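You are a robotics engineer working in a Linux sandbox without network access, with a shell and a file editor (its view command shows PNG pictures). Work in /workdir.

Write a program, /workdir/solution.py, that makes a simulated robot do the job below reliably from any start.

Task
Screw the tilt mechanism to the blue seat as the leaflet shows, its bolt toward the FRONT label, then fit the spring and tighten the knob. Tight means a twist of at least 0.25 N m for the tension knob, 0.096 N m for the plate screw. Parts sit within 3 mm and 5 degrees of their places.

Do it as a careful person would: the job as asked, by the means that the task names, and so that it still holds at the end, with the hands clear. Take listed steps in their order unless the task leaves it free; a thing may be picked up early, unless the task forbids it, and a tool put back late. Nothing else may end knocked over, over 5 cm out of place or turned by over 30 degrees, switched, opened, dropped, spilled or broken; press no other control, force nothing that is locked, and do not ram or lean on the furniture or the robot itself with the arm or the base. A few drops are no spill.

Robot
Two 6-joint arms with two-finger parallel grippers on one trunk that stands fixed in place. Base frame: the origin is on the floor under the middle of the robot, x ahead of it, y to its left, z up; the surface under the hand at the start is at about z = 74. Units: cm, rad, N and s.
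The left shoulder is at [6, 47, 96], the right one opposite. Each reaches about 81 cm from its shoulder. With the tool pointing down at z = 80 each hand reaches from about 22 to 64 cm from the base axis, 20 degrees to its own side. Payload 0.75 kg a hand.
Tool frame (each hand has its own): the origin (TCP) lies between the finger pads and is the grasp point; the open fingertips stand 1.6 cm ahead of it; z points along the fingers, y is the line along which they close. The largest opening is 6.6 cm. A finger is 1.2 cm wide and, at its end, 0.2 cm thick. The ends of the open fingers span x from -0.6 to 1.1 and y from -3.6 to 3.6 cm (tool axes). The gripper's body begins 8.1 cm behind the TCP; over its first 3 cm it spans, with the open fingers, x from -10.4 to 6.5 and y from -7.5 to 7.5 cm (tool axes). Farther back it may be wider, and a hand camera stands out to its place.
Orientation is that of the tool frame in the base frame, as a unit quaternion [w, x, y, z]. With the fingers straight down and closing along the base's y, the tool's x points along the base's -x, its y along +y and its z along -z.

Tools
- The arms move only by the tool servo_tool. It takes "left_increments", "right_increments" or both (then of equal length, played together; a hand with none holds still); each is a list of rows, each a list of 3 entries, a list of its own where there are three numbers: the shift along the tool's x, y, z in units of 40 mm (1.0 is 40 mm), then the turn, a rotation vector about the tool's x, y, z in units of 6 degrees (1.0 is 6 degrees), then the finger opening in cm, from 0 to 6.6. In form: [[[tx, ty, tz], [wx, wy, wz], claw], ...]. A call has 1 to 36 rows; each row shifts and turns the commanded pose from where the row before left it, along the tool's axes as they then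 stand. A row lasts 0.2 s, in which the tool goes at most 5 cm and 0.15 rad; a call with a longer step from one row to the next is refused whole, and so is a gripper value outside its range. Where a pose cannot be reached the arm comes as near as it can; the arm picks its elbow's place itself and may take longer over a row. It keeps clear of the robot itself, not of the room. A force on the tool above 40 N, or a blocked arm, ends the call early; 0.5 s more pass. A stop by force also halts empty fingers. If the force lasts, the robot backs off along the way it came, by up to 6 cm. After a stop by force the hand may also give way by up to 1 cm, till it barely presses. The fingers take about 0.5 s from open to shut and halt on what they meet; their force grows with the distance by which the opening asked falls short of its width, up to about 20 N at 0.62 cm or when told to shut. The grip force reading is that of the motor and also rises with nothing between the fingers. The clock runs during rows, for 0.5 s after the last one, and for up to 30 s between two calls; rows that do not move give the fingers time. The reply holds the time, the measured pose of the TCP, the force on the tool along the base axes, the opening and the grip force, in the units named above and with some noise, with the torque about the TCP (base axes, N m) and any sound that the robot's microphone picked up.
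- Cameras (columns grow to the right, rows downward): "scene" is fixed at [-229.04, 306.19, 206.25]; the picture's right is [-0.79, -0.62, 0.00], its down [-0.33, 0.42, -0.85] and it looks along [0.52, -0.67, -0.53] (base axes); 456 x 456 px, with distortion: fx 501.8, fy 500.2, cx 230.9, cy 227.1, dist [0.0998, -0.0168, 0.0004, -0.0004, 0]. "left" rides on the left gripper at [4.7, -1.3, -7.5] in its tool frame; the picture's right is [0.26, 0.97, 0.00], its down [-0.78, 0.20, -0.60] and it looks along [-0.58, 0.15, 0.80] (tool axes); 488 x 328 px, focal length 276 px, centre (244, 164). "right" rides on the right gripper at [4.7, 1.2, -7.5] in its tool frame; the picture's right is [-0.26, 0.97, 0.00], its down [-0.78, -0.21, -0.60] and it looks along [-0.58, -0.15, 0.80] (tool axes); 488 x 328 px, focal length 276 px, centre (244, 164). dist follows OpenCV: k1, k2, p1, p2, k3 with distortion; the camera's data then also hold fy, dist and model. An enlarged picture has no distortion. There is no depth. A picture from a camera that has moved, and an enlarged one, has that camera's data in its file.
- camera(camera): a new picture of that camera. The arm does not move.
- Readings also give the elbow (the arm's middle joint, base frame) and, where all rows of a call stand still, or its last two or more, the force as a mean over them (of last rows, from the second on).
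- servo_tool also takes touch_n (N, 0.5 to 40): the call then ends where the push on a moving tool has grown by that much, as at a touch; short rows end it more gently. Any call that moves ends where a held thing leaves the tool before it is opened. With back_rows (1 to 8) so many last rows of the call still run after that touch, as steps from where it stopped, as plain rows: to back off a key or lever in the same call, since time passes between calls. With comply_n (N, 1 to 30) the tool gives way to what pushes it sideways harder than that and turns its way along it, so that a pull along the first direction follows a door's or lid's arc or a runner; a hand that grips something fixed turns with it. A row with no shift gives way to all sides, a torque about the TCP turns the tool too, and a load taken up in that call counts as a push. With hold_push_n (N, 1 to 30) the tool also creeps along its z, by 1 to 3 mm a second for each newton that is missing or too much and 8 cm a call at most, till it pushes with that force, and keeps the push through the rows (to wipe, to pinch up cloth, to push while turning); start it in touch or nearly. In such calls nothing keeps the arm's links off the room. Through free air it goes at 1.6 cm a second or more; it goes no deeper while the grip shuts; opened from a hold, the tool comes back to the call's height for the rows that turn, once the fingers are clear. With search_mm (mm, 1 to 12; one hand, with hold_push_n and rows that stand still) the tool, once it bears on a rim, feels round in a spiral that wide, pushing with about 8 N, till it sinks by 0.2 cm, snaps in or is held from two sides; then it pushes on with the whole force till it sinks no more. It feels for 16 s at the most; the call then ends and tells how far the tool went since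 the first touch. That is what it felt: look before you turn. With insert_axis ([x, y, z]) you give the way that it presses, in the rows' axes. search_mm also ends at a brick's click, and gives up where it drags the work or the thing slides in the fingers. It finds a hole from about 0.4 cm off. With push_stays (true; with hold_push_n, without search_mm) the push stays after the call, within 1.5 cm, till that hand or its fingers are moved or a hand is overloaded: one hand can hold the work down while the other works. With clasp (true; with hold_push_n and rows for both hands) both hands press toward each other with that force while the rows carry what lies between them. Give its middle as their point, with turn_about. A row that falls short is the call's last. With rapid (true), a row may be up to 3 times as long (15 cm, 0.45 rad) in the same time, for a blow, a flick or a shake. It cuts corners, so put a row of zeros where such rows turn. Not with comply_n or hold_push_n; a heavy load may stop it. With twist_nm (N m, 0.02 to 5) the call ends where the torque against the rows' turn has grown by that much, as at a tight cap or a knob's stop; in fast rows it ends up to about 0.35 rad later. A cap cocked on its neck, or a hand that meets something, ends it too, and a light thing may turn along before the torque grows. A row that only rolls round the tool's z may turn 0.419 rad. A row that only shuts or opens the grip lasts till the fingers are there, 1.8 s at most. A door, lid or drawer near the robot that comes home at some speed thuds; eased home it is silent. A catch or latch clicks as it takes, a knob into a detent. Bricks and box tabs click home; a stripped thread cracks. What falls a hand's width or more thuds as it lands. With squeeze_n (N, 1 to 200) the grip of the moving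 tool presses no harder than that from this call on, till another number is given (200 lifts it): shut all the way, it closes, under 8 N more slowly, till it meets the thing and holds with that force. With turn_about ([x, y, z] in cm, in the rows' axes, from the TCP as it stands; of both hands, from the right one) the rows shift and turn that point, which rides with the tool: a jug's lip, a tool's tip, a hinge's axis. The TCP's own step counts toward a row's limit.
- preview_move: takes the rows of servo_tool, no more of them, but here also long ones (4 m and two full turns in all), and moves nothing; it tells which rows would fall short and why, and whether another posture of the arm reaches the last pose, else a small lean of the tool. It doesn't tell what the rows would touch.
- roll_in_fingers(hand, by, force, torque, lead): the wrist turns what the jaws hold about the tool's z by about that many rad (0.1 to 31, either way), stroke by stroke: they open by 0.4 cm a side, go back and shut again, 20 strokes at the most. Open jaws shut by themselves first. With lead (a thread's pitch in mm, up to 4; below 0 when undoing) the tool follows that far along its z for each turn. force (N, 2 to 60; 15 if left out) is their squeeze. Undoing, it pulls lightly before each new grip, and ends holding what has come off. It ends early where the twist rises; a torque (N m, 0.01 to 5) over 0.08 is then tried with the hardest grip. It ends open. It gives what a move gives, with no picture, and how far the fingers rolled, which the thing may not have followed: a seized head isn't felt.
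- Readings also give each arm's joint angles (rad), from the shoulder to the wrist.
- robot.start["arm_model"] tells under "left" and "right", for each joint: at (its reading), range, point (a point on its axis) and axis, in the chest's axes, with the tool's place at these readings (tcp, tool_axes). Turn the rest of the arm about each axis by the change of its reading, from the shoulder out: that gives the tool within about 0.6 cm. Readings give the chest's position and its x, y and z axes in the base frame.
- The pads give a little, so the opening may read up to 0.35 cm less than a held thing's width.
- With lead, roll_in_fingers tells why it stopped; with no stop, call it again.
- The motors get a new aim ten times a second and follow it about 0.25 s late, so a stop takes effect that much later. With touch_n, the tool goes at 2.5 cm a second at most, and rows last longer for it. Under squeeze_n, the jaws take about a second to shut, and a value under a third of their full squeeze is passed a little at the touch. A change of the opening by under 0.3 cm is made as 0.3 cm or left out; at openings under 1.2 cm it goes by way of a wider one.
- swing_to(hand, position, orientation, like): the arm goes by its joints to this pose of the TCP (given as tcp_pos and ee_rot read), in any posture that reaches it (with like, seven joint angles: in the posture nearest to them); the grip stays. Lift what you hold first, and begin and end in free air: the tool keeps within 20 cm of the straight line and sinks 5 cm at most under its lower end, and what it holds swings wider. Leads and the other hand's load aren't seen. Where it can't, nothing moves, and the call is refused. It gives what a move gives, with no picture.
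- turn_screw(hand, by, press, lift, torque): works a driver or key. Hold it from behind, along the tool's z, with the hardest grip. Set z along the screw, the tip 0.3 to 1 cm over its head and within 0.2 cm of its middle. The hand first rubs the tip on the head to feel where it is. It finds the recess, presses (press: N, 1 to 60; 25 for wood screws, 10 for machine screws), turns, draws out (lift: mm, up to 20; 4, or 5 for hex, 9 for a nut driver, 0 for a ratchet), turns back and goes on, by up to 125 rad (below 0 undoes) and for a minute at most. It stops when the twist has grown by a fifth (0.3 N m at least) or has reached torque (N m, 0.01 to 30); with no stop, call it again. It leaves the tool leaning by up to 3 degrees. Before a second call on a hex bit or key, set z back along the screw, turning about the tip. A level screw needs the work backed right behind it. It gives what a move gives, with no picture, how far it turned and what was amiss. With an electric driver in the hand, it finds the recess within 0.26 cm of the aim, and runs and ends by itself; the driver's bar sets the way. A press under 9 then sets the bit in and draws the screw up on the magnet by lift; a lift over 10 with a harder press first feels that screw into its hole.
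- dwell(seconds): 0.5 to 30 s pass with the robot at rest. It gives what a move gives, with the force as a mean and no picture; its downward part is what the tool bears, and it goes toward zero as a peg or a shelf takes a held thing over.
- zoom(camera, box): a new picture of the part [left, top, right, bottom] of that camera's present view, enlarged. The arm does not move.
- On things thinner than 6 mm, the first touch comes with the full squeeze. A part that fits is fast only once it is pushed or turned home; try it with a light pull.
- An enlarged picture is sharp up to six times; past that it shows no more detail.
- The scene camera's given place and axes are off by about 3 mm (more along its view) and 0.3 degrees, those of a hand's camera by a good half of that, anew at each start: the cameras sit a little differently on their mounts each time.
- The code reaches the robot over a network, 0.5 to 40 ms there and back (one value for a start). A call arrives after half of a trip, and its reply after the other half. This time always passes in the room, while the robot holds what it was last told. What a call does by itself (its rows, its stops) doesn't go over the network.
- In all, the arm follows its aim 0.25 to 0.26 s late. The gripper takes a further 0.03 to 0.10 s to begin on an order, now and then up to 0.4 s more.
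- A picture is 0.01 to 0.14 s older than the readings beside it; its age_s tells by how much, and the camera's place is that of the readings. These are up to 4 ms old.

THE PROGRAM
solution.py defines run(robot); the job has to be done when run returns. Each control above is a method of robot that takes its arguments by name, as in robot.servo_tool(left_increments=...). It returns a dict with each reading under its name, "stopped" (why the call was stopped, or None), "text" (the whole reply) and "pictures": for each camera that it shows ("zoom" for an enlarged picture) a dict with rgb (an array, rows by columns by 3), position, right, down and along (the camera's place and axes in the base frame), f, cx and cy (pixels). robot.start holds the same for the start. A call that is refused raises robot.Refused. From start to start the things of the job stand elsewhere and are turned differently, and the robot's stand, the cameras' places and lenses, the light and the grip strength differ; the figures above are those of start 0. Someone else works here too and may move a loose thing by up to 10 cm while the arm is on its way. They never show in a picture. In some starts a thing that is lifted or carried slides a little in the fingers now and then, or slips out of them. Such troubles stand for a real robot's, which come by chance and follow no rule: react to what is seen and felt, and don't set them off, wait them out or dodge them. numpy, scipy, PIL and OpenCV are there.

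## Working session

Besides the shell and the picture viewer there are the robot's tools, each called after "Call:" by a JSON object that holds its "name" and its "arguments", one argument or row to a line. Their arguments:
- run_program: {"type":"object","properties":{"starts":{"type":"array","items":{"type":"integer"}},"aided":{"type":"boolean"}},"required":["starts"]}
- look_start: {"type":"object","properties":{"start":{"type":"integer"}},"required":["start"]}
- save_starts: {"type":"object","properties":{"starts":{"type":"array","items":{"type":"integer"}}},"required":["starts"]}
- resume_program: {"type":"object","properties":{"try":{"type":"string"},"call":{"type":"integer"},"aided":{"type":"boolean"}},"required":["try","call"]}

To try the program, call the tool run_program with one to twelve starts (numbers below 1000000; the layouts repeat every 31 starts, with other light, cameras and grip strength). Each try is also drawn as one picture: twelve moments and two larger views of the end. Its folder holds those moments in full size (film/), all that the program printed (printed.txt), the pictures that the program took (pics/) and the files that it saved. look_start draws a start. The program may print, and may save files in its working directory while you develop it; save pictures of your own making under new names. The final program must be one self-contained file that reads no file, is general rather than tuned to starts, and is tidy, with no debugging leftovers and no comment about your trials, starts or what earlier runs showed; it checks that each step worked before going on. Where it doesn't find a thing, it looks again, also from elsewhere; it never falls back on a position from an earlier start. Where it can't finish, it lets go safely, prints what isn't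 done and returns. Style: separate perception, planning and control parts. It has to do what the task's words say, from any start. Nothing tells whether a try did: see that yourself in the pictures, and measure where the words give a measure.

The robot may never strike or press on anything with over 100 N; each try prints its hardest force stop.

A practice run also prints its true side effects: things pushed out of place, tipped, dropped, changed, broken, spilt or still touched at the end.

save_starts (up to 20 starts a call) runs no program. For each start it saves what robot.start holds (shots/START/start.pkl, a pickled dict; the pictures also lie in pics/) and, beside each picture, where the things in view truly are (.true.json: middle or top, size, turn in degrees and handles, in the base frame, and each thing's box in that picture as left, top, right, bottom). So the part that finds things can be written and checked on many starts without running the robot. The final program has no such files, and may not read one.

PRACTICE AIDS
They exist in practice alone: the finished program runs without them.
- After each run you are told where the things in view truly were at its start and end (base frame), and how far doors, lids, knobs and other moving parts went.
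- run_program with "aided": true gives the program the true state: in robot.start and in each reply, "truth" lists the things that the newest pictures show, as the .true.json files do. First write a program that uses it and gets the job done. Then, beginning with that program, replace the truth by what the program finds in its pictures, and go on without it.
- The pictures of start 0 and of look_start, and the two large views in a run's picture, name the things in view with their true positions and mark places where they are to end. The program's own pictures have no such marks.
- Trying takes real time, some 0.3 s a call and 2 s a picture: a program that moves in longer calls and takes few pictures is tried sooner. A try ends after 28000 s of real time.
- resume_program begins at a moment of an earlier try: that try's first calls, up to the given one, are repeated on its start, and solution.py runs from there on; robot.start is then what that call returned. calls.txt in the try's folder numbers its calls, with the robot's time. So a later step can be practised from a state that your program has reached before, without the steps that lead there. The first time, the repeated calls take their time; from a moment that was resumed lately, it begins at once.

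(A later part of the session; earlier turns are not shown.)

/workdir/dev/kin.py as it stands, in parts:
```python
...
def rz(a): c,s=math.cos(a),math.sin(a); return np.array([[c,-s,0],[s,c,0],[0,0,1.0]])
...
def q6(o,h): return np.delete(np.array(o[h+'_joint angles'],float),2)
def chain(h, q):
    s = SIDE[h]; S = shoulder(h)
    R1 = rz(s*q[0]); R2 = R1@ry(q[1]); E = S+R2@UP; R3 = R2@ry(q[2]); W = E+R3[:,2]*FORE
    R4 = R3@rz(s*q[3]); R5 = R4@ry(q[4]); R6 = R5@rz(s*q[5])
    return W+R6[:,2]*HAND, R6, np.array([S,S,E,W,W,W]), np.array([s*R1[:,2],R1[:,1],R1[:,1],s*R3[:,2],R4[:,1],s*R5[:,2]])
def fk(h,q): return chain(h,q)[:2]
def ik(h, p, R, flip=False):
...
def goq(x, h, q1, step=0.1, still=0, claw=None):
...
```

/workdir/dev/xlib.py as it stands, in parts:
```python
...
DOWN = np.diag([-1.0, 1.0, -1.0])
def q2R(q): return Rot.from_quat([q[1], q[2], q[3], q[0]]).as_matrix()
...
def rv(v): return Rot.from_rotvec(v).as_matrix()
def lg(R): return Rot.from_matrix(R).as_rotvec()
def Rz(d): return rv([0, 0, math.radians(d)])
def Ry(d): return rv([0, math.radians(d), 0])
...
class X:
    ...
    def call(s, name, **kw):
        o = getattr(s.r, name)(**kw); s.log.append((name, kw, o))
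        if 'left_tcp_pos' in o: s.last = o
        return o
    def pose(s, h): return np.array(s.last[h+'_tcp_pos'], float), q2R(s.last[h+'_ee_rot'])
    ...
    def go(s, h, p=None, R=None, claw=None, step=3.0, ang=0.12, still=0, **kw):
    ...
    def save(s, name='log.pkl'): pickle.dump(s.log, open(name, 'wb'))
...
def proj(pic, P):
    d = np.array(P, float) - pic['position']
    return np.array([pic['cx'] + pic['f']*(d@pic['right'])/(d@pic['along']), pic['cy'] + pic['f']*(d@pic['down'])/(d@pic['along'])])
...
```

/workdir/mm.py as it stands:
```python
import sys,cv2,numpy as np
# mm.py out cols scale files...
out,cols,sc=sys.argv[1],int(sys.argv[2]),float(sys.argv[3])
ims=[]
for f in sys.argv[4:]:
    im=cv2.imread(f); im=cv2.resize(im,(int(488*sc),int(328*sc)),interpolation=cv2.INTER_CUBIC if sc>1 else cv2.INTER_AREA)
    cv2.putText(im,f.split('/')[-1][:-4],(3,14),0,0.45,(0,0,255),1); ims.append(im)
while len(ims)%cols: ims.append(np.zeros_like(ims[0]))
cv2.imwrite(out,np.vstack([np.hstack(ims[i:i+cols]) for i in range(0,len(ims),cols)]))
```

```bash
cd /workdir; cat > dev/an.py <<'E'
exec(open('/workdir/dev/xlib.py').read()); exec(open('/workdir/dev/kin.py').read())
import itertools
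from scipy.optimize import least_squares
def nuts_in(rgb):
    f = cv2.GaussianBlur(rgb.astype('f4'),(0,0),0.7)
    w = (f[...,0]-f[...,2])/(f.sum(-1)+30)
    bg = cv2.medianBlur((w*500+128).clip(0,255).astype('u1'),41).astype('f4'); bg=(bg-128)/500
    m = ((w-bg>0.07)&(bg<0.04)).astype('u1')
    cs,_ = cv2.findContours(m,cv2.RETR_EXTERNAL,cv2.CHAIN_APPROX_NONE); out=[]
    for c in cs:
        if len(c)<14 or len(c)>140: continue
        (cx,cy),(a,b),an = cv2.fitEllipse(c); A=cv2.contourArea(c)
        if not 0.8<A/(np.pi*a*b/4+1e-6)<1.15 or min(a,b)/max(a,b)<0.3: continue
        g = f.sum(-1); x0,y0=int(round(cx)),int(round(cy)); r=max(2,int(min(a,b)*0.3))
        if x0<r or y0<r or x0+r>=488 or y0+r>=328: continue
        mm=np.zeros_like(m); cv2.drawContours(mm,[c],-1,1,-1)
        if g[y0-1:y0+2,x0-1:x0+2].min()>0.8*np.median(g[mm>0]): continue
        # subpixel by weights
        md=cv2.dilate(mm,np.ones((5,5),'u1')); me=cv2.erode(mm,np.ones((3,3),'u1'))
        d=f[...,0]-f[...,2]; ring=(cv2.dilate(md,np.ones((5,5),'u1'))>0)&(md==0)
        lo=np.median(d[ring]); hi=np.percentile(d[mm>0],85)
        wt=np.clip((d-lo)/(hi-lo),0,1)*md; wt[me>0]=1
        ys,xs=np.mgrid[:328,:488]
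        out.append([(wt*xs).sum()/wt.sum()+0.5,(wt*ys).sum()/wt.sum()+0.5,max(a,b)])
    return np.array(out).reshape(-1,3)
def load(run):
    L=pickle.load(open(run+'/log.pkl','rb')); st=L[0][2]
    seat=[t for t in st['truth'] if 'seat' in t['name']][0]; c=np.array(seat['centre']); c[2]=79.8
    nuts=np.array([c+Rz(seat['yaw'])@[a*10.5,b*7.5,0] for a in (-1,1) for b in (-1,1)])
    D=[]; prev=st; last=st
    for n,kw,o in L[1:]:
        if n=='servo_tool': prev=last; last=o
        if n=='camera':
            h=kw['camera']; pic=o['pictures'][h]; det=nuts_in(pic['rgb'])
            if len(det)<4: print('miss',len(det)); continue
            pr=np.array([proj(pic,P) for P in nuts]); dd=np.linalg.norm(pr[:,None]-det[None,:,:2],axis=2)
            if len(set(dd.argmin(1)))<4: continue
            D.append(dict(h=h,q=q6(last,h),qp=q6(prev,h),pic={k:v for k,v in pic.items() if k!='rgb'},uv=det[dd.argmin(1),:2],dia=det[dd.argmin(1),2],p=np.array(last[h+'_tcp_pos']),R=q2R(last[h+'_ee_rot'])))
    return D,nuts,c
def picR(pic):
    U,_,V=np.linalg.svd(np.array([pic['right'],pic['down'],pic['along']]).T); return U@V
E
cat > t1.py <<'E'
exec(open('dev/an.py').read())
for run in ('runs/006_start4','runs/006_start8'):
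    D,nuts,c=load(run); pickle.dump((D,nuts,c),open(run+'/D.pkl','wb'))
    for d in D:
        pic=d['pic']; Rc=picR(pic)
        def res(v):
            Rr=rv(v[3:]); C=d['p']+v[:3]+Rr@(pic['position']-d['p']); X=(nuts-C)@(Rr@Rc)
            return (X[:,:2]/X[:,2:]*275.5+[244,164]-d['uv']).ravel()
        s=least_squares(res,np.zeros(6))
        print(d['h'][0],d['q'].round(2),'dp',s.x[:3].round(2),'dR',np.degrees(s.x[3:]).round(1),'tool dp',(d['R'].T@s.x[:3]).round(2),np.degrees(d['R'].T@s.x[3:]).round(1),'%.2f'%np.abs(s.fun).max())
E
python3 t1.py > o.txt; head -64 o.txt
```

```text
miss 3
miss 3
miss 3
l [1.23 0.41 0.98 0.06 1.56 1.39] dp [-0.14 -0.54 -0.04] dR [ 0.3 -2.5 -1.2] tool dp [ 0.22 -0.49  0.15] [ 0.  -2.2  1.7] 0.07
l [ 1.15  0.22  1.35 -0.08  1.31  1.14] dp [-0.1  -0.5   0.12] dR [ 0.7 -2.5 -1.7] tool dp [ 0.08 -0.51 -0.03] [-0.4 -2.1  2.3] 0.08
l [ 1.37  0.21  1.4  -0.27  0.9   2.23] dp [-0.35 -0.75  0.36] dR [ 0.2 -2.8 -1.7] tool dp [ 0.8  -0.42  0.01] [ 1.5 -0.6  2.9] 0.09
l [ 0.77 -0.34  1.91  0.12  0.71  2.63] dp [-0.13 -0.52  0.28] dR [ 1.8 -2.8 -1.4] tool dp [0.54 0.26 0.06] [ 1.2 -0.   3.4] 0.03
l [0.51 0.45 1.06 0.61 1.01 2.59] dp [-0.25 -0.5  -0.29] dR [ 2.2 -2.5 -1. ] tool dp [-0.09  0.4   0.48] [ 1.6 -0.7  3. ] 0.06
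l [0.7  0.78 0.71 0.53 1.22 2.24] dp [-0.3  -0.51 -0.39] dR [ 1.5 -2.7 -1.1] tool dp [0.14 0.31 0.62] [ 1.4 -1.4  2.6] 0.01
l [ 0.73 -0.21  1.67  0.36  1.67  0.24] dp [ 0.02 -0.03 -0.23] dR [ 1.2 -2.3 -1.4] tool dp [-0.05  0.06  0.22] [-2.3 -0.8  1.6] 0.08
l [ 0.88  0.01  1.65 -0.37  1.49 -0.56] dp [ 0.21 -0.26  0.36] dR [ 1.5 -2.  -2. ] tool dp [-0.2   0.29 -0.34] [-2.5  0.7  1.8] 0.05
l [ 1.16  0.4   1.38 -0.56  1.46 -0.21] dp [ 0.03 -0.62  0.45] dR [ 1.1 -2.  -2.2] tool dp [-0.51  0.22 -0.53] [-2.6 -0.2  1.8] 0.08
l [ 0.93  0.37  1.22 -0.36  1.72 -0.72] dp [ 0.15 -0.27  0.26] dR [ 1.3 -2.  -1.8] tool dp [-0.16  0.21 -0.3 ] [-2.4  1.1  1.3] 0.06
l [ 0.67  0.25  1.14 -0.11  1.75 -1.12] dp [ 0.15 -0.04  0.06] dR [ 1.7 -2.  -1.3] tool dp [-0.    0.15 -0.06] [-1.7  2.   1.3] 0.05
l [ 0.48  0.16  1.57  0.19  1.38 -0.83] dp [ 0.01  0.04 -0.19] dR [ 2.1 -2.  -2. ] tool dp [0.07 0.04 0.18] [-2.1  1.6  2.3] 0.08
l [ 0.2   0.17  1.83  0.66  1.69 -0.75] dp [-0.48  0.15 -0.71] dR [ 1.8 -1.7 -2.3] tool dp [0.44 0.36 0.66] [-2.4  1.9  1.4] 0.07
l [ 0.04  0.02  1.7   0.38  1.84 -0.98] dp [-0.32  0.25 -0.44] dR [ 2.3 -1.2 -1.8] tool dp [0.43 0.09 0.41] [-2.   2.2  1. ] 0.08
l [ 0.4   0.23  1.52  0.36  1.29 -1.54] dp [-0.06 -0.03 -0.37] dR [ 2.2 -2.1 -1.9] tool dp [ 0.09 -0.07  0.36] [-0.6  2.6  2.5] 0.11
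l [ 0.27 -0.18  2.05  0.3   0.72 -2.27] dp [-0.04 -0.15  0.01] dR [ 2.8 -1.8 -2.2] tool dp [-0.13  0.08  0.02] [0.4 1.5 3.7] 0.06
l [ 0.25  0.3   1.52  0.5   0.76 -2.53] dp [-0.21 -0.29 -0.15] dR [ 2.9 -2.  -1.9] tool dp [-0.36  0.    0.16] [0.9 1.3 3.6] 0.13
l [ 1.02  0.28  1.11 -0.67  1.87 -1.2 ] dp [ 0.15 -0.32  0.54] dR [ 1.3 -1.8 -1.3] tool dp [ 0.13  0.38 -0.51] [-1.7  1.8  0.8] 0.06
l [ 0.89 -0.24  1.85 -0.37  1.14 -1.15] dp [ 0.18 -0.38  0.44] dR [ 1.7 -2.5 -1.8] tool dp [-0.16  0.52 -0.26] [-1.7  1.7  2.6] 0.06
l [ 0.99  0.13  1.57 -0.84  1.04 -1.44] dp [-0.07 -0.75  0.7 ] dR [ 1.7 -2.3 -1.9] tool dp [ 0.13  0.89 -0.5 ] [-1.3  1.9  2.6] 0.03
l [ 0.74 -0.36  2.39 -0.63  0.62 -0.76] dp [ 0.03 -0.62  0.45] dR [ 2.  -2.1 -2.7] tool dp [-0.52  0.49 -0.28] [-1.7  0.4  3.5] 0.09
l [ 0.55 -0.55  2.46 -0.39  0.37 -1.6 ] dp [-0.07 -0.58  0.46] dR [ 2.5 -2.2 -2.2] tool dp [-0.28  0.67 -0.17] [-0.9  0.7  3.8] 0.08
l [ 1.34 -0.4   2.33 -1.18  0.56 -2.42] dp [-0.67 -1.07  0.67] dR [ 0.8 -2.7 -2.4] tool dp [ 1.34  0.48 -0.14] [0.2 1.7 3.3] 0.04
l [ 1.29  0.2   1.63 -0.93  0.92 -2.55] dp [-0.43 -1.09  0.61] dR [ 0.9 -2.5 -2.3] tool dp [ 1.16  0.5  -0.39] [0.9 2.  2.8] 0.05
l [ 1.51  0.08  1.61 -0.86  0.88 -2.9 ] dp [-0.56 -0.94  0.69] dR [ 0.2 -2.8 -1.9] tool dp [ 1.26  0.13 -0.24] [1.3 1.5 2.7] 0.05
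l [ 1.11  0.8   0.67 -0.27  1.91 -0.43] dp [-0.02 -0.34  0.12] dR [ 0.7 -2.  -1.5] tool dp [-0.28 -0.03 -0.23] [-2.5  0.4  0.8] 0.05
l [ 1.19  0.92  0.57 -0.52  1.96 -0.15] dp [-0.15 -0.39  0.29] dR [ 0.8 -1.9 -1.5] tool dp [-0.18 -0.09 -0.47] [-2.4 -0.4  0.6] 0.08
r [ 0.67  0.01  1.73  0.17  1.48 -0.42] dp [-0.02  0.01 -0.13] dR [-0.4 -1.6  1. ] tool dp [ 0.   -0.    0.13] [ 1.6 -0.2 -1. ] 0.04
r [ 1.18 -0.21  1.74 -0.3   1.7   0.04] dp [-0.04  0.15  0.01] dR [ 0.4 -1.6  1.1] tool dp [-0.11  0.1  -0.05] [ 1.3 -1.3 -0.7] 0.08
r [ 1.18 -0.21  1.98 -0.45  1.21 -0.35] dp [-0.07  0.2   0.15] dR [ 0.2 -1.5  1.6] tool dp [-0.21 -0.02 -0.17] [ 1.5 -0.8 -1.3] 0.06
r [ 0.88 -0.42  2.46 -0.74  0.56 -0.73] dp [-0.12  0.29  0.13] dR [-0.2 -1.3  2. ] tool dp [-0.28 -0.15 -0.11] [ 1.3 -0.6 -1.9] 0.04
r [ 0.87 -0.16  2.14 -1.13  0.6  -0.83] dp [-0.24  0.48  0.23] dR [-0.5 -1.1  2. ] tool dp [-0.31 -0.43 -0.24] [ 1.6 -0.4 -1.7] 0.03
r [ 1.07 -0.39  2.18 -0.85  0.71 -1.45] dp [-0.07  0.33  0.41] dR [-0.3 -1.4  1.7] tool dp [ 0.14 -0.47 -0.19] [ 1.4  0.5 -1.7] 0.04
r [ 1.52  0.28  1.61 -1.09  1.37 -1.86] dp [-0.3   0.56  0.5 ] dR [ 0.1 -1.3  2. ] tool dp [ 0.53 -0.33 -0.51] [ 0.9  2.  -0.9] 0.07
r [ 1.21  0.41  1.49 -1.    0.92 -2.31] dp [-0.32  0.69  0.48] dR [-0.1 -1.4  1.9] tool dp [ 0.69 -0.41 -0.41] [ 0.2  1.8 -1.5] 0.06
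r [ 0.44 -0.16  2.11  0.05  0.73 -1.5 ] dp [ 0.07 -0.03  0.06] dR [-0.9 -1.5  1.3] tool dp [ 0.04 -0.08 -0.03] [ 1.   0.7 -1.9] 0.03
r [ 0.4  -0.01  2.08  0.78  1.27 -0.63] dp [-0.28 -0.09 -0.32] dR [-1.  -1.3  1. ] tool dp [ 0.32 -0.11  0.27] [ 1.5  0.5 -1.2] 0.02
r [ 0.18  0.16  1.74  0.71  1.72 -0.4 ] dp [-0.25 -0.02 -0.34] dR [-1.1 -1.2  0.6] tool dp [ 0.16 -0.19  0.33] [ 1.6  0.1 -0.5] 0.05
r [ 0.28  0.25  1.27  0.39  2.01 -0.65] dp [-0.12 -0.02 -0.2 ] dR [-1.  -1.3  0.4] tool dp [ 0.07 -0.02  0.23] [ 1.6  0.3 -0.2] 0.03
r [ 0.52  0.65  0.76  0.17  1.7  -1.18] dp [-0.07  0.05 -0.12] dR [-0.8 -1.6  0.5] tool dp [-0.04  0.06  0.13] [ 1.3  1.1 -0.7] 0.05
r [ 0.42  0.72  0.75  0.35  1.76 -1.44] dp [-0.06  0.02 -0.28] dR [-1.  -1.5  0.4] tool dp [0.05 0.01 0.28] [ 0.9  1.4 -0.6] 0.08
r [ 0.24  0.43  1.11  0.17  1.73 -1.54] dp [ 0.01 -0.14 -0.16] dR [-1.2 -1.3  0.7] tool dp [0.17 0.01 0.14] [ 0.9  1.5 -0.6] 0.05
r [ 0.61  0.43  1.18  0.06  1.31 -1.14] dp [-0.05  0.08 -0.07] dR [-0.7 -1.6  0.9] tool dp [-0.08  0.05  0.07] [ 1.3  0.8 -1.3] 0.00
r [ 0.69  0.43  0.98 -0.28  1.85 -1.08] dp [0.04 0.04 0.11] dR [-0.6 -1.5  0.9] tool dp [-0.01 -0.05 -0.11] [ 1.6  0.8 -0.5] 0.06
r [1.07 0.49 0.94 0.1  1.72 0.01] dp [-0.31  0.25 -0.09] dR [ 0.2 -1.6  0.6] tool dp [-0.07  0.38  0.13] [ 1.3 -0.8 -0.7] 0.05
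r [ 1.34  0.52  1.21 -0.4   1.49  0.19] dp [-0.39  0.26  0.03] dR [ 0.6 -1.3  1.5] tool dp [-0.1   0.41 -0.21] [ 1.1 -1.5 -1. ] 0.11
r [ 1.34  0.1   1.83 -0.38  0.97  0.48] dp [-0.45  0.39  0.04] dR [ 0.5 -1.3  1.8] tool dp [-0.13  0.56 -0.13] [ 0.3 -1.5 -1.7] 0.02
r [ 0.53 -0.23  1.83  0.71  1.05  1.43] dp [0.17 0.22 0.05] dR [-0.7 -1.6  0.2] tool dp [0.09 0.22 0.15] [-0.6 -1.  -1.4] 0.08
r [0.79 0.16 1.53 0.44 0.92 1.92] dp [0.08 0.4  0.13] dR [-0.4 -1.9  0.5] tool dp [0.36 0.18 0.15] [-1.1 -0.5 -1.6] 0.01
r [0.65 0.48 1.1  0.6  1.   2.3 ] dp [ 0.1   0.37 -0.01] dR [-0.7 -1.8  0.2] tool dp [0.26 0.01 0.28] [-1.2 -0.3 -1.4] 0.05
r [0.58 0.51 1.04 0.75 1.18 1.89] dp [ 0.13  0.37 -0.14] dR [-0.7 -1.6  0. ] tool dp [0.13 0.16 0.37] [-1.  -0.8 -1.2] 0.06
r [0.22 0.7  1.05 1.12 1.28 2.13] dp [ 0.09  0.36 -0.4 ] dR [-1.6 -1.2 -0. ] tool dp [-0.1   0.17  0.51] [-1.3 -0.9 -1. ] 0.04
r [0.3  0.42 1.64 1.08 0.74 2.53] dp [-0.    0.09 -0.29] dR [-1.7 -1.2  0.5] tool dp [-0.13  0.12  0.25] [-1.3 -0.  -1.7] 0.08
r [0.08 0.28 1.66 0.88 1.05 2.94] dp [ 0.09 -0.05 -0.41] dR [-1.8 -1.1  0.5] tool dp [0.05 0.32 0.27] [-1.5  0.4 -1.5] 0.03
r [ 1.16  0.09  1.86 -0.33  0.4   2.25] dp [-0.51  0.64  0.43] dR [ 0.4 -1.7  1.7] tool dp [ 0.88  0.26 -0.11] [-1.1  0.7 -2. ] 0.02
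r [ 1.52  0.46  1.07 -0.66  1.16  2.76] dp [-0.5   0.63  0.52] dR [ 0.6 -1.7  1.4] tool dp [ 0.85  0.21 -0.41] [-1.7  0.9 -1.3] 0.04
r [ 0.23  0.13  1.71  0.5   1.12 -2.6 ] dp [ 0.13 -0.16 -0.27] dR [-1.5 -1.4  0.7] tool dp [0.23 0.19 0.18] [-0.8  1.4 -1.5] 0.04
miss 2
miss 3
miss 3
miss 3
```

```bash
cd /workdir; cat > t2.py <<'E'
exec(open('dev/an.py').read())
CR={h:picR(dict(right=v[:,0],down=v[:,1],along=v[:,2])) for h,v in {'left':np.array([[0.2564,-0.776,-0.5762],[.9666,.2058,.1529],[0,-.5962,.8029]]),'right':np.array([[-0.2564,-0.776,-0.5762],[.9666,-.2058,-.1529],[0,-.5962,.8029]])}.items()}
def grav(h,q,load=0):
    p,R,pts,ax=chain(h,q); S,E,W=pts[1],pts[2],pts[3]
    ms=[(0.8,S+(E-S)*0.68,1),(0.32,E+(W-E)*0.35,2),(0.41,E+(W-E)*0.85,3),(0.12,W+R[:,2]*4.6,4),(0.55,W+R[:,2]*11,5),(load,p,5)]
    return np.array([sum(ax[j]@np.cross((c-pts[j])/100,[0,0,-9.81*m]) for m,c,k in ms if k>=j) for j in range(6)])
def fit(D,nuts,c,use):
    names=dict(off=6,cam=6,comp=6,bl=6,dirn=6,geo=4,base=3,tool=6)
    idx={};n=3
    for h in ('left','right'):
        for k in use: idx[h,k]=slice(n,n+names[k]); n+=names[k]
    for d in D: d['g']=grav(d['h'],d['q']); d['qq']=ik(d['h'],d['p'],d['R'])
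    def res(v,prior=True):
        N=c+(nuts-c)@rz(v[2]).T+[v[0],v[1],0]; r=[]
        for d in D:
            h=d['h']; G=lambda k: v[idx[h,k]] if k in use else np.zeros(names[k])
            q=d['q']+G('off')+G('comp')*d['g']+G('bl')*np.tanh(d['g']/0.05)+G('dirn')*np.tanh((d['q']-d['qp'])/0.01)
            p,R,pts,ax=chain(h,q); p0,R0=fk(h,d['q'])
            g=G('geo'); p=p+g[0]*(pts[2]-pts[1])/30+g[1]*(pts[3]-pts[2])/30+g[2]*ax[1]+g[3]*np.cross(ax[1],[0,0,1])+G('base')
            # apply as delta to the reported camera
            Rc=picR(d['pic']); dR=R@R0.T; C=p+dR@(d['pic']['position']-p0)+R@G('cam')[:3]; Rc=dR@Rc@rv(G('cam')[3:])
            X=(N-C)@Rc; r.append((X[:,:2]/X[:,2:]*275.5+[244,164]-d['uv']).ravel())
        r=np.concatenate(r)
        return np.r_[r,v[:2]/0.03*0.3,v[3:]*0.3] if prior else r
    s=least_squares(res,np.zeros(n))
    r=res(s.x,False); print(use,'rms px %.3f'%r.std(),'max %.2f'%np.abs(r).max(),'seat',s.x[:2],np.degrees(s.x[2]))
    for (h,k),sl in idx.items():
        v=s.x[sl]; print('   ',h,k,np.r_[v[:3],np.degrees(v[3:])] if k=='cam' else v if k in('geo','base') else np.degrees(v))
for run in ('runs/006_start4','runs/006_start8'):
    D,nuts,c=pickle.load(open(run+'/D.pkl','rb'))
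    for use in (['off','cam'],['off','cam','comp'],['off','cam','comp','bl'],['off','cam','comp','bl','dirn','geo','base']):
        fit(D,nuts,c,use)
E
time python3 t2.py
```

```text
['off', 'cam'] rms px 0.185 max 0.81 seat [0.209 0.023] -0.2675213055480226
    left off [ 0.981  0.455 -0.569 -2.528 -0.462 -2.958]
    left cam [ 0.035 -0.124 -0.007  0.151  1.18  -1.514]
    right off [ 0.547  0.111 -0.135 -1.392 -0.965  1.008]
    right cam [ 0.169  0.057  0.013  0.116  0.819 -0.786]
['off', 'cam', 'comp'] rms px 0.167 max 0.83 seat [ 0.173 -0.   ] -0.2737129538054491
    left off [ 1.014  0.205 -0.656 -2.515 -0.483 -1.15 ]
    left cam [ 0.061  0.044  0.086  0.178  0.08  -0.077]
    left comp [-0.     0.009  0.064  0.27   0.111 -0.   ]
    right off [ 0.56  -0.035 -0.052 -1.391 -0.987 -1.847]
    right cam [ 0.101  0.299  0.001  0.114 -0.886  1.52 ]
    right comp [ 0.     0.017  0.002 -0.01  -0.039  0.   ]
['off', 'cam', 'comp', 'bl'] rms px 0.166 max 0.83 seat [ 0.173 -0.002] -0.2766707085200288
    left off [ 1.015  0.103 -0.332 -2.516 -0.484 -1.22 ]
    left cam [ 0.061  0.038  0.089  0.175  0.122 -0.132]
    left comp [0.    0.009 0.065 0.289 0.096 0.   ]
    left bl [-0.     0.103 -0.332 -0.006  0.005  0.   ]
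    right off [ 0.558 -0.018 -0.026 -1.391 -0.986 -1.422]
    right cam [ 0.112  0.265  0.001  0.116 -0.634  1.179]
    right comp [-0.     0.017  0.002 -0.016 -0.004  0.   ]
    right bl [ 0.    -0.018 -0.026  0.003 -0.007  0.   ]
['off', 'cam', 'comp', 'bl', 'dirn', 'geo', 'base'] rms px 0.115 max 0.38 seat [0.001 0.   ] -0.31313682567286233
    left off [ 0.878  0.04  -0.309 -2.524 -0.438  2.573]
    left cam [ 0.16   0.373  0.107  0.121 -2.163  3.05 ]
    left comp [-0.     0.017  0.049  0.212  0.069 -0.   ]
    left bl [-0.     0.04  -0.309 -0.01   0.019  0.   ]
    left dirn [-0.003 -0.008 -0.014  0.001  0.018  0.007]
    left geo [ 0.032  0.132  0.003 -0.069]
    left base [-0.341 -0.044 -0.099]
    right off [ 0.392  0.027 -0.077 -1.429 -0.971 -3.072]
    right cam [ 0.063  0.383  0.043  0.098 -1.592  2.421]
    right comp [-0.     0.009  0.006 -0.057 -0.048 -0.   ]
    right bl [ 0.     0.027 -0.077  0.001 -0.002 -0.   ]
    right dirn [0.004 0.015 0.016 0.002 0.002 0.   ]
    right geo [ 0.008  0.047  0.065 -0.028]
    right base [-0.338  0.029  0.02 ]
['off', 'cam'] rms px 0.203 max 0.81 seat [0.216 0.075] 0.0441434488081713
    left off [-0.313 -0.084  0.425  0.011 -0.897  9.184]
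    left cam [ 0.082  0.301  0.143  0.021 -3.125  4.492]
    right off [-0.03  -0.041  0.076  0.783 -1.399  1.453]
    right cam [ 0.258 -0.042 -0.478  0.091  0.721 -1.083]
['off', 'cam', 'comp'] rms px 0.182 max 0.68 seat [0.143 0.085] 0.0637653476380185
    left off [-0.26  -0.141  0.744  0.002 -0.928  4.029]
    left cam [-0.011 -0.132  0.07   0.015 -0.039  0.28 ]
    left comp [ 0.     0.015 -0.072 -0.162 -0.077  0.   ]
    right off [ 0.031 -0.195  0.331  0.785 -1.421  1.54 ]
    right cam [ 0.264 -0.048 -0.483  0.091  0.773 -1.125]
    right comp [ 0.     0.017 -0.049  0.023  0.045  0.   ]
['off', 'cam', 'comp', 'bl'] rms px 0.178 max 0.59 seat [0.136 0.09 ] 0.07189268686864408
    left off [-0.259 -0.082  0.349  0.002 -0.936  2.721]
    left cam [-0.056 -0.238  0.058  0.042  0.741 -0.78 ]
    left comp [-0.     0.016 -0.053 -0.113  0.005  0.   ]
    left bl [ 0.    -0.082  0.349 -0.014 -0.03   0.   ]
    right off [ 0.039 -0.101  0.165  0.785 -1.422  0.812]
    right cam [ 0.249  0.016 -0.483  0.091  0.337 -0.541]
    right comp [ 0.     0.018 -0.048  0.047  0.008 -0.   ]
    right bl [ 0.    -0.101  0.165 -0.008  0.008  0.   ]
['off', 'cam', 'comp', 'bl', 'dirn', 'geo', 'base'] rms px 0.134 max 0.56 seat [0. 0.] 0.011442347897565217
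    left off [-0.215  0.092  0.235 -0.035 -0.951  3.062]
    left cam [-0.082 -0.206  0.201  0.038  0.537 -0.492]
    left comp [-0.    -0.004 -0.029 -0.026  0.057 -0.   ]
    left bl [ 0.     0.092  0.235 -0.003 -0.023  0.   ]
    left dirn [-0.004  0.014 -0.002 -0.005  0.001  0.013]
    left geo [ 0.029  0.066 -0.028 -0.015]
    left base [-0.191  0.065  0.251]
    right off [-0.012 -0.017  0.059  0.801 -1.469  1.208]
    right cam [ 0.207 -0.032 -0.364  0.125  0.581 -0.868]
    right comp [ 0.    -0.004 -0.011  0.044  0.045  0.   ]
    right bl [-0.    -0.017  0.059 -0.005  0.007  0.   ]
    right dirn [ 0.004  0.007  0.004 -0.003  0.007 -0.013]
    right geo [-0.008  0.    -0.029  0.029]
    right base [-0.294 -0.181  0.113]
real	0m30.395s
user	0m34.064s
sys	0m0.076s
```

```bash
cd /workdir; cat > dev/e4.py <<'E'
def step(x,h,d,n=1,still=0,show=True,**kw):
    p,R=x.pose(h)
    o=x.call('servo_tool',**{h+'_increments':[[(R.T@np.array(d,float)/4/n).tolist(),[0,0,0],x.claw[h]]]*n+[[[0,0,0],[0,0,0],x.claw[h]]]*still},**kw)
    p1,R1=x.pose(h)
    if show: print(np.array(d),'moved',p1-p,np.degrees(lg(R1@R.T)).round(2),'F',o[h+'_force'],'t',o['t'])
def run(robot):
    x = X(robot); h='right'
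    try:
        x.go('left',[30,40,110],DOWN)
        R=Rz(45)@Ry(-60)@DOWN
        goq(x,h,ik(h,[45,-5,100],R))
        for i in range(3): step(x,h,[0,0,0])
        for ax in range(3):
            for s in (1,-1):
                for i in range(6): step(x,h,np.eye(3)[ax]*0.1*s)
        for ax in range(3):
            for s in (1,-1):
                for i in range(2): step(x,h,np.eye(3)[ax]*0.5*s)
        p,_=x.pose(h); o=x.call('dwell',seconds=3); print(x.pose(h)[0]-p)
        print(o['text'])
        o=x.call('preview_move',right_increments=[[[0,0,8],[0,0,0],6.6]]); print(o)
        x.go(h,claw=0,still=3); x.pic(h)
        x.go(h,claw=3,still=3); x.pic(h)
    finally:
        x.save()
E
cat dev/xlib.py dev/kin.py dev/e4.py > solution.py; cat > last.sh <<'E'
#!/bin/bash
ls -d /workdir/runs/* | sort -V | tail -1
E
chmod +x last.sh
```

```text
(no output)
```

Call:
{"name": "run_program", "arguments": {
  "starts": [4]
}}

```text
start 4: the program ran to its end; ended at 51 s after 59 calls; force stops 0; side effects: none; picture: runs/007_start4/film.png
truly, at the start (base frame, cm): blue typist seat middle [45.4, 1.0, 76.9], turned -89.0 degrees; tilt mechanism middle [43.5, 37.0, 78.9], turned -83.0 degrees; tension spring middle [40.5, -26.6, 76.0], turned -73.0 degrees; tension knob middle [39.0, -35.8, 76.4], turned -82.0 degrees; electric cross screwdriver middle [50.1, -34.8, 89.9], turned -127.0 degrees; way bar (green end pushed in: it drives in; red: o middle [49.7, -34.5, 84.8], slid to 0.5 (shut -0.5, open 0.5); cross screwdriver middle [55.2, -28.2, 84.1], turned -127.0 degrees; screw block middle [26.7, -27.7, 75.0], turned -78.0 degrees; tool block middle [52.7, -31.5, 77.5], turned -127.0 degrees
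truly, at the end (base frame, cm): blue typist seat middle [45.4, 1.0, 76.9], turned -89.0 degrees; tilt mechanism middle [43.5, 37.0, 78.9], turned -83.0 degrees; tension spring middle [40.5, -26.6, 76.0], turned -73.0 degrees; tension knob middle [39.0, -35.8, 76.4], turned -82.0 degrees; cross screwdriver middle [55.2, -28.2, 84.1], turned -127.0 degrees; electric cross screwdriver middle [50.1, -34.8, 89.9], turned -127.0 degrees; tool block middle [52.7, -31.5, 77.5], turned -127.0 degrees; leaflet middle [76.6, 5.3, 87.3], turned -92.0 degrees; screw block middle [26.7, -27.7, 75.0], turned -78.0 degrees
truly, parts that move: way bar (green end pushed in: it drives in; red: o slides from -5 (shut) to 5 (open) mm: 5 at the start, 5 to 5 on the way, 5 at the end
. ] moved [ 0.19 -0.15 -0.01] [-0.09 -0.04 -0.05] F [-1.9, -1.6, 0.6] t 36.0
[0.5 0.  0. ] moved [ 0.43 -0.06  0.16] [-0.03 -0.18 -0.04] F [-1.8, -3.4, 1.3] t 36.7
[-0.5 -0.  -0. ] moved [ 0.05 -0.01  0.02] [ 0.44  0.31 -0.29] F [1.0, 2.9, 0.3] t 37.4
[-0.5 -0.  -0. ] moved [-0.44  0.14 -0.34] [-0.14  0.33  0.03] F [1.5, 2.2, 0.2] t 38.1
[0.  0.5 0. ] moved [-0.3   0.3   0.06] [-0.05 -0.19  0.2 ] F [-1.2, -2.7, 0.6] t 38.8
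[0.  0.5 0. ] moved [-0.03  0.45  0.3 ] [ 0.16 -0.38  0.01] F [-1.9, -2.8, 0.7] t 39.5
[-0.  -0.5 -0. ] moved [ 0.08 -0.13 -0.1 ] [-0.15  0.21  0.1 ] F [1.0, 2.2, -0.6] t 40.2
[-0.  -0.5 -0. ] moved [ 0.04 -0.45 -0.57] [-0.39  0.28 -0.03] F [1.5, 3.2, -1.1] t 41.0
[0.  0.  0.5] moved [-0.09 -0.04  0.06] [-0.37  0.06  0.12] F [2.1, 1.8, -1.3] t 41.7
[0.  0.  0.5] moved [-0.12 -0.13  0.19] [-0.25  0.34 -0.07] F [1.2, 0.0, -2.7] t 42.4
[-0.  -0.  -0.5] moved [0.07 0.05 0.13] [ 0.37 -0.23 -0.01] F [0.6, 0.9, -0.4] t 43.2
[-0.  -0.  -0.5] moved [0.09 0.07 0.2 ] [ 0.48 -0.35 -0.09] F [0.4, 0.5, 0.4] t 44.0
[-0.01  0.    0.  ]
t: 47.5
left_tcp_pos: [29.89, 40.15, 109.88]
left_ee_rot: [-0.004, -0.002, 1.0, -0.006]
left_force: [0.8, 0.0, 0.6]
left_mean force: [0.47, -0.21, -0.05]
left_torque: [0.02, -0.01, 0.01]
left_finger_gap: 6.6
left_gripper_force: 0.0
left_joint angles: [0.267, -0.354, 0.0, 1.803, 0.014, 1.698, 0.272]
left_elbow: [1.31, 48.31, 126.2]
right_tcp_pos: [45.06, -4.94, 99.79]
right_ee_rot: [0.46, -0.334, 0.801, 0.187]
right_force: [-0.2, 1.5, -0.1]
right_mean force: [0.44, 0.9, 0.37]
right_torque: [-0.06, 0.03, -0.04]
right_finger_gap: 6.6
right_gripper_force: 0.2
right_joint angles: [0.84, 0.26, 0.0, 1.78, -0.675, 0.082, 0.695]
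right_elbow: [14.99, -37.0, 123.5]
chest position: [0.0, -0.03, 95.99]
chest axes: [[1.0, 0.0, 0.0], [0.0, 1.0, 0.0], [0.0, 0.0, 1.0]]
head pan, tilt: [0.127, 0.901]
{'stopped': None, 'text': 'right hand would fall short: row 1 (row 1: joint 2 at its end (1 is at the shoulder); short by 9.0 cm and 0.0 rad; no clear posture reaches the last pose from here)', 'right hand would fall short': 'row 1 (row 1: joint 2 at its end (1 is at the shoulder); short by 9.0 cm and 0.0 rad; no clear posture reaches the last pose from here)', 'pictures': {}}
56 go right [45.06 -4.94 99.79] err [ 0.03 -0.01  0.01] [ 0.084  0.096 -0.222] F [0.8, 0.3, -0.3] T [0.02, 0.05, 0.03] gap 0.0 None []
58 go right [45.09 -4.95 99.8 ] err [ 0.01 -0.01  0.01] [ 0.151 -0.107  0.069] F [0.2, -0.3, -0.3] T [0.01, 0.0, -0.04] gap 3.0 None []
```

```bash
cd /workdir; R=$(./last.sh); head -c 7000 $R/printed.txt; python3 mm.py m1.png 2 1.3 $(ls $R/pics/*.png | grep -v 000_)
```

```text
1 go left [ 30.  40. 110.] err [ 0.16  0.09 -0.09] [-0.573  0.344  0.229] F [2.9, 0.0, 1.1] T [-0.01, -0.09, 0.02] gap 6.6 None []
2 goq right [ 0.838  0.253  1.787 -0.697  0.072  0.722] err [-0.    -0.003 -0.007  0.048  0.015 -0.052] None []
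[0 0 0] moved [ 0.01  0.   -0.03] [-0.17 -0.3   0.28] F [-0.1, 0.5, 2.0] t 7.8
[0 0 0] moved [-0.01  0.   -0.02] [0. 0. 0.] F [0.2, -0.1, 0.9] t 8.5
[0 0 0] moved [ 0.01 -0.01 -0.01] [0. 0. 0.] F [-0.9, -0.8, 1.0] t 9.2
[0.1 0.  0. ] moved [-0.01  0.   -0.09] [-0.09 -0.04 -0.05] F [-0.5, -0.4, 0.9] t 9.9
[0.1 0.  0. ] moved [ 0.01  0.02 -0.12] [-0.1   0.24  0.  ] F [-2.2, -2.5, 0.8] t 10.7
[0.1 0.  0. ] moved [ 0.01  0.   -0.18] [-0.14 -0.06  0.04] F [-1.7, -1.7, 0.6] t 11.4
[0.1 0.  0. ] moved [ 0.04 -0.05  0.  ] [-0.11  0.12  0.07] F [-2.1, -2.0, 1.3] t 12.1
[0.1 0.  0. ] moved [ 0.09  0.07 -0.09] [0.17 0.12 0.16] F [-2.1, -3.0, 1.1] t 12.9
[0.1 0.  0. ] moved [ 0.14 -0.08  0.01] [ 0.18 -0.03 -0.06] F [-2.1, -2.3, 0.0] t 13.6
[-0.1 -0.  -0. ] moved [0.01 0.01 0.01] [ 0.04 -0.09 -0.02] F [-0.8, -2.8, 0.7] t 14.3
[-0.1 -0.  -0. ] moved [0.01 0.   0.01] [0. 0. 0.] F [-1.4, -0.8, 0.7] t 15.0
[-0.1 -0.  -0. ] moved [0.01 0.02 0.04] [ 0.11  0.04 -0.18] F [-0.1, -0.3, -0.6] t 15.8
[-0.1 -0.  -0. ] moved [0. 0. 0.] [0. 0. 0.] F [1.4, 0.7, -0.5] t 16.5
[-0.1 -0.  -0. ] moved [-0.13  0.14 -0.01] [ 0.13 -0.05  0.03] F [1.1, 1.4, -0.3] t 17.2
[-0.1 -0.  -0. ] moved [-0.03 -0.06 -0.12] [-0.09  0.07  0.11] F [1.2, 1.8, -0.5] t 17.9
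[0.  0.1 0. ] moved [-0.12  0.09  0.01] [0. 0. 0.] F [0.5, 0.1, -0.4] t 18.6
[0.  0.1 0. ] moved [-0.04  0.04  0.  ] [0. 0. 0.] F [0.3, -0.6, 0.1] t 19.3
[0.  0.1 0. ] moved [-0.02  0.03  0.03] [0. 0. 0.] F [0.1, -0.4, -0.3] t 20.0
[0.  0.1 0. ] moved [-0.12  0.08 -0.04] [-0.13  0.05 -0.03] F [-0.8, -1.1, 0.2] t 20.8
[0.  0.1 0. ] moved [0.   0.01 0.01] [0. 0. 0.] F [0.4, -1.4, -0.1] t 21.5
[0.  0.1 0. ] moved [0.   0.04 0.05] [ 0.08 -0.08  0.12] F [-1.3, -3.4, 0.7] t 22.2
[-0.  -0.1 -0. ] moved [0.01 0.01 0.01] [0. 0. 0.] F [-0.3, -1.1, 0.3] t 22.9
[-0.  -0.1 -0. ] moved [-0.01  0.    0.  ] [-0.04 -0.02 -0.14] F [0.5, -0.6, 0.5] t 23.6
[-0.  -0.1 -0. ] moved [ 0.    0.   -0.01] [0.04 0.02 0.14] F [-0.1, 0.3, 0.2] t 24.3
[-0.  -0.1 -0. ] moved [-0.01  0.01  0.  ] [-0.07 -0.09 -0.01] F [0.5, 1.7, 0.2] t 25.1
[-0.  -0.1 -0. ] moved [ 0.02 -0.04 -0.02] [-0.06  0.14 -0.02] F [1.1, 1.9, -0.3] t 25.8
[-0.  -0.1 -0. ] moved [ 0.02 -0.02 -0.01] [0. 0. 0.] F [1.0, 2.0, 0.1] t 26.5
[0.  0.  0.1] moved [ 0.01 -0.04 -0.03] [-0.05 -0.02  0.09] F [1.3, 1.7, -1.2] t 27.2
[0.  0.  0.1] moved [-0.03  0.   -0.02] [ 0.05  0.02 -0.09] F [1.0, 1.8, -1.3] t 27.9
[0.  0.  0.1] moved [ 0.   -0.04 -0.04] [0.   0.11 0.17] F [1.4, 2.9, -1.0] t 28.8
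[0.  0.  0.1] moved [-0.02  0.   -0.01] [-0.1   0.24  0.  ] F [1.2, 2.0, -1.9] t 29.5
[0.  0.  0.1] moved [-0.01 -0.03 -0.03] [-0.14 -0.06  0.04] F [1.6, 2.9, -3.0] t 30.2
[0.  0.  0.1] moved [-0.01 -0.02 -0.02] [0. 0. 0.] F [0.8, 0.5, -0.9] t 31.0
[-0.  -0.  -0.1] moved [ 0.03 -0.02  0.  ] [-0.06  0.14 -0.02] F [1.7, 2.0, -1.2] t 31.7
[-0.  -0.  -0.1] moved [ 0.02 -0.02  0.03] [-0.   -0.11 -0.17] F [1.2, 1.6, -0.6] t 32.4
[-0.  -0.  -0.1] moved [ 0.   -0.01  0.  ] [ 0.05  0.02 -0.09] F [2.0, 1.7, -0.5] t 33.1
[-0.  -0.  -0.1] moved [0.01 0.   0.02] [ 0.01 -0.17  0.11] F [1.6, 2.6, 0.4] t 33.8
[-0.  -0.  -0.1] moved [0.02 0.01 0.06] [ 0.15 -0.11  0.07] F [0.4, 2.7, 0.3] t 34.5
[-0.  -0.  -0.1] moved [0.01 0.   0.02] [ 0.04 -0.09 -0.02] F [1.5, 1.6, -0.4] t 35.2
[0.5 0.  0. ] moved [ 0.19 -0.15 -0.01] [-0.09 -0.04 -0.05] F [-1.9, -1.6, 0.6] t 36.0
[0.5 0.  0. ] moved [ 0.43 -0.06  0.16] [-0.03 -0.18 -0.04] F [-1.8, -3.4, 1.3] t 36.7
[-0.5 -0.  -0. ] moved [ 0.05 -0.01  0.02] [ 0.44  0.31 -0.29] F [1.0, 2.9, 0.3] t 37.4
[-0.5 -0.  -0. ] moved [-0.44  0.14 -0.34] [-0.14  0.33  0.03] F [1.5, 2.2, 0.2] t 38.1
[0.  0.5 0. ] moved [-0.3   0.3   0.06] [-0.05 -0.19  0.2 ] F [-1.2, -2.7, 0.6] t 38.8
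[0.  0.5 0. ] moved [-0.03  0.45  0.3 ] [ 0.16 -0.38  0.01] F [-1.9, -2.8, 0.7] t 39.5
[-0.  -0.5 -0. ] moved [ 0.08 -0.13 -0.1 ] [-0.15  0.21  0.1 ] F [1.0, 2.2, -0.6] t 40.2
[-0.  -0.5 -0. ] moved [ 0.04 -0.45 -0.57] [-0.39  0.28 -0.03] F [1.5, 3.2, -1.1] t 41.0
[0.  0.  0.5] moved [-0.09 -0.04  0.06] [-0.37  0.06  0.12] F [2.1, 1.8, -1.3] t 41.7
[0.  0.  0.5] moved [-0.12 -0.13  0.19] [-0.25  0.34 -0.07] F [1.2, 0.0, -2.7] t 42.4
[-0.  -0.  -0.5] moved [0.07 0.05 0.13] [ 0.37 -0.23 -0.01] F [0.6, 0.9, -0.4] t 43.2
[-0.  -0.  -0.5] moved [0.09 0.07 0.2 ] [ 0.48 -0.35 -0.09] F [0.4, 0.5, 0.4] t 44.0
[-0.01  0.    0.  ]
t: 47.5
left_tcp_pos: [29.89, 40.15, 109.88]
left_ee_rot: [-0.004, -0.002, 1.0, -0.006]
left_force: [0.8, 0.0, 0.6]
left_mean force: [0.47, -0.21, -0.05]
left_torque: [0.02, -0.01, 0.01]
left_finger_gap: 6.6
left_gripper_force: 0.0
left_joint angles: [0.267, -0.354, 0.0, 1.803, 0.014, 1.698, 0.272]
left_elbow: [1.31, 48.31, 126.2]
right_tcp_pos: [45.06, -4.94, 99.79]
right_ee_rot: [0.46, -0.334, 0.801, 0.187]
right_force: [-0.2, 1.5, -0.1]
right_mean force: [0.44, 0.9, 0.37]
right_torque: [-0.06, 0.03, -0.04]
right_finger_gap: 6.6
right_gripper_force: 0.2
right_joint angles: [0.84, 0.26, 0.0, 1.78, -0.675, 0.082, 0.695]
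right_elbow: [14.99, -37.0, 123.5]
chest position: [0.0, -0.03, 95.99]
chest axes: [[1.0, 0.0, 0.0], [0.0, 1.0, 0.0], [0.0, 0.0, 1.0]]
head pan, tilt: [0.127, 0.901]
{'stopped': None, 'text': 'right hand would fall short: row 1 (row 1: joint 2 at its end (1 is at the shoulder); short by 9.0 cm and 0.0 rad; no clear posture reaches the last pose from here)', 'right hand would fall short': 'row 1 (row 1: joint 2 at its end (1 is at the shoulder); short by 9.0 cm and 0.0 rad; no clear posture reaches the last pose from here)', 'pictures': {}}
56 go right [45.06 -4.94 99.79] err [ 0.03 -0.01  0.01] [ 0.084  0.096 -0.222] F [0.8, 0.3, -0.3] T [0.02, 0.05, 0.03] gap 0.0 None []
58 go right [45.09 -4.95 99.8 ] err [ 0.01 -0.01  0.01] [ 0.151 -0.107  0.069] F [0.2, -0.3, -0.3] T [0.01, 0.0, -0.04] gap 3.0 None []
```

View /workdir/m1.png

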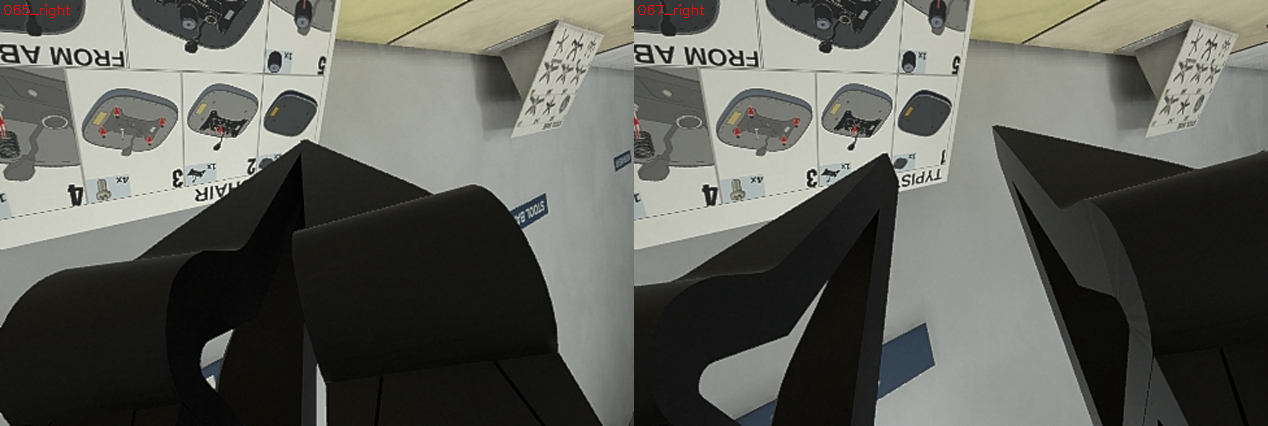

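```bash
cd /workdir; cat >> dev/kin.py <<'E'
def jac(h,q):
    p,R,pts,ax=chain(h,q); return np.vstack([np.cross(ax,p-pts).T,ax.T])
def qbest(o,h):
    q=q6(o,h); p,R=fk(h,q); J=jac(h,q)
    A=np.vstack([J[:3]/0.012,J[3:]/0.0008,np.eye(6)/0.0006]); b=np.r_[(o[h+'_tcp_pos']-p)/0.012,lg(q2R(o[h+'_ee_rot'])@R.T)/0.0008,np.zeros(6)]
    return q+np.linalg.lstsq(A,b,rcond=None)[0]
def qrows(h,qs,claw):
    P=[fk(h,q) for q in qs]
    return [[(P[i][1].T@(P[i+1][0]-P[i][0])/4).tolist(), (lg(P[i][1].T@P[i+1][1])/math.radians(6)).tolist(), claw] for i in range(len(qs)-1)]
E
cat > dev/e5.py <<'E'
def run(robot):
    x = X(robot); h='right'
    qc=qbest(robot.start,h)
    def mv(qs):
        nonlocal qc
        o=x.call('servo_tool',right_increments=qrows(h,[qc]+list(qs),6.6)); qc=qs[-1]; return qbest(o,h)
    try:
        x.go('left',[30,40,110],DOWN)
        q0=ik(h,[45,-5,104],Rz(45)@Ry(-30)@DOWN); print(q0)
        q=mv(np.linspace(qc,q0,20)[1:]); print('u',(qc-q)*1000)
        for s in (1,-1,1):
            for i in range(12):
                q=mv([qc+s*0.006]); print(s,'q',((q-q0)*1000).round(1),'u',((qc-q)*1000).round(1))
            for i in range(2):
                q=qbest(x.call('dwell',seconds=1),h); print('dw','q',((q-q0)*1000).round(1),'u',((qc-q)*1000).round(1))
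        for k in range(4):
            q1=q0+np.random.default_rng(k).normal(0,0.05,6)
            q=mv(np.linspace(qc,q1,5)[1:]); print('arrive',((qc-q)*1000).round(1))
            A=np.array([0.02,0.04,0.04,0.025,0.025,0.025])
            seq=[]
            for i in range(12): seq+= [q1+A*(1-i/12)*(-1)**i]*(1+k%2)
            q=mv(seq+[q1]); print('dither',((qc-q)*1000).round(1), fk(h,q)[0]-fk(h,q1)[0])
    finally:
        x.save()
E
cat dev/xlib.py dev/kin.py dev/e5.py > solution.py
```

```text
(no output)
```

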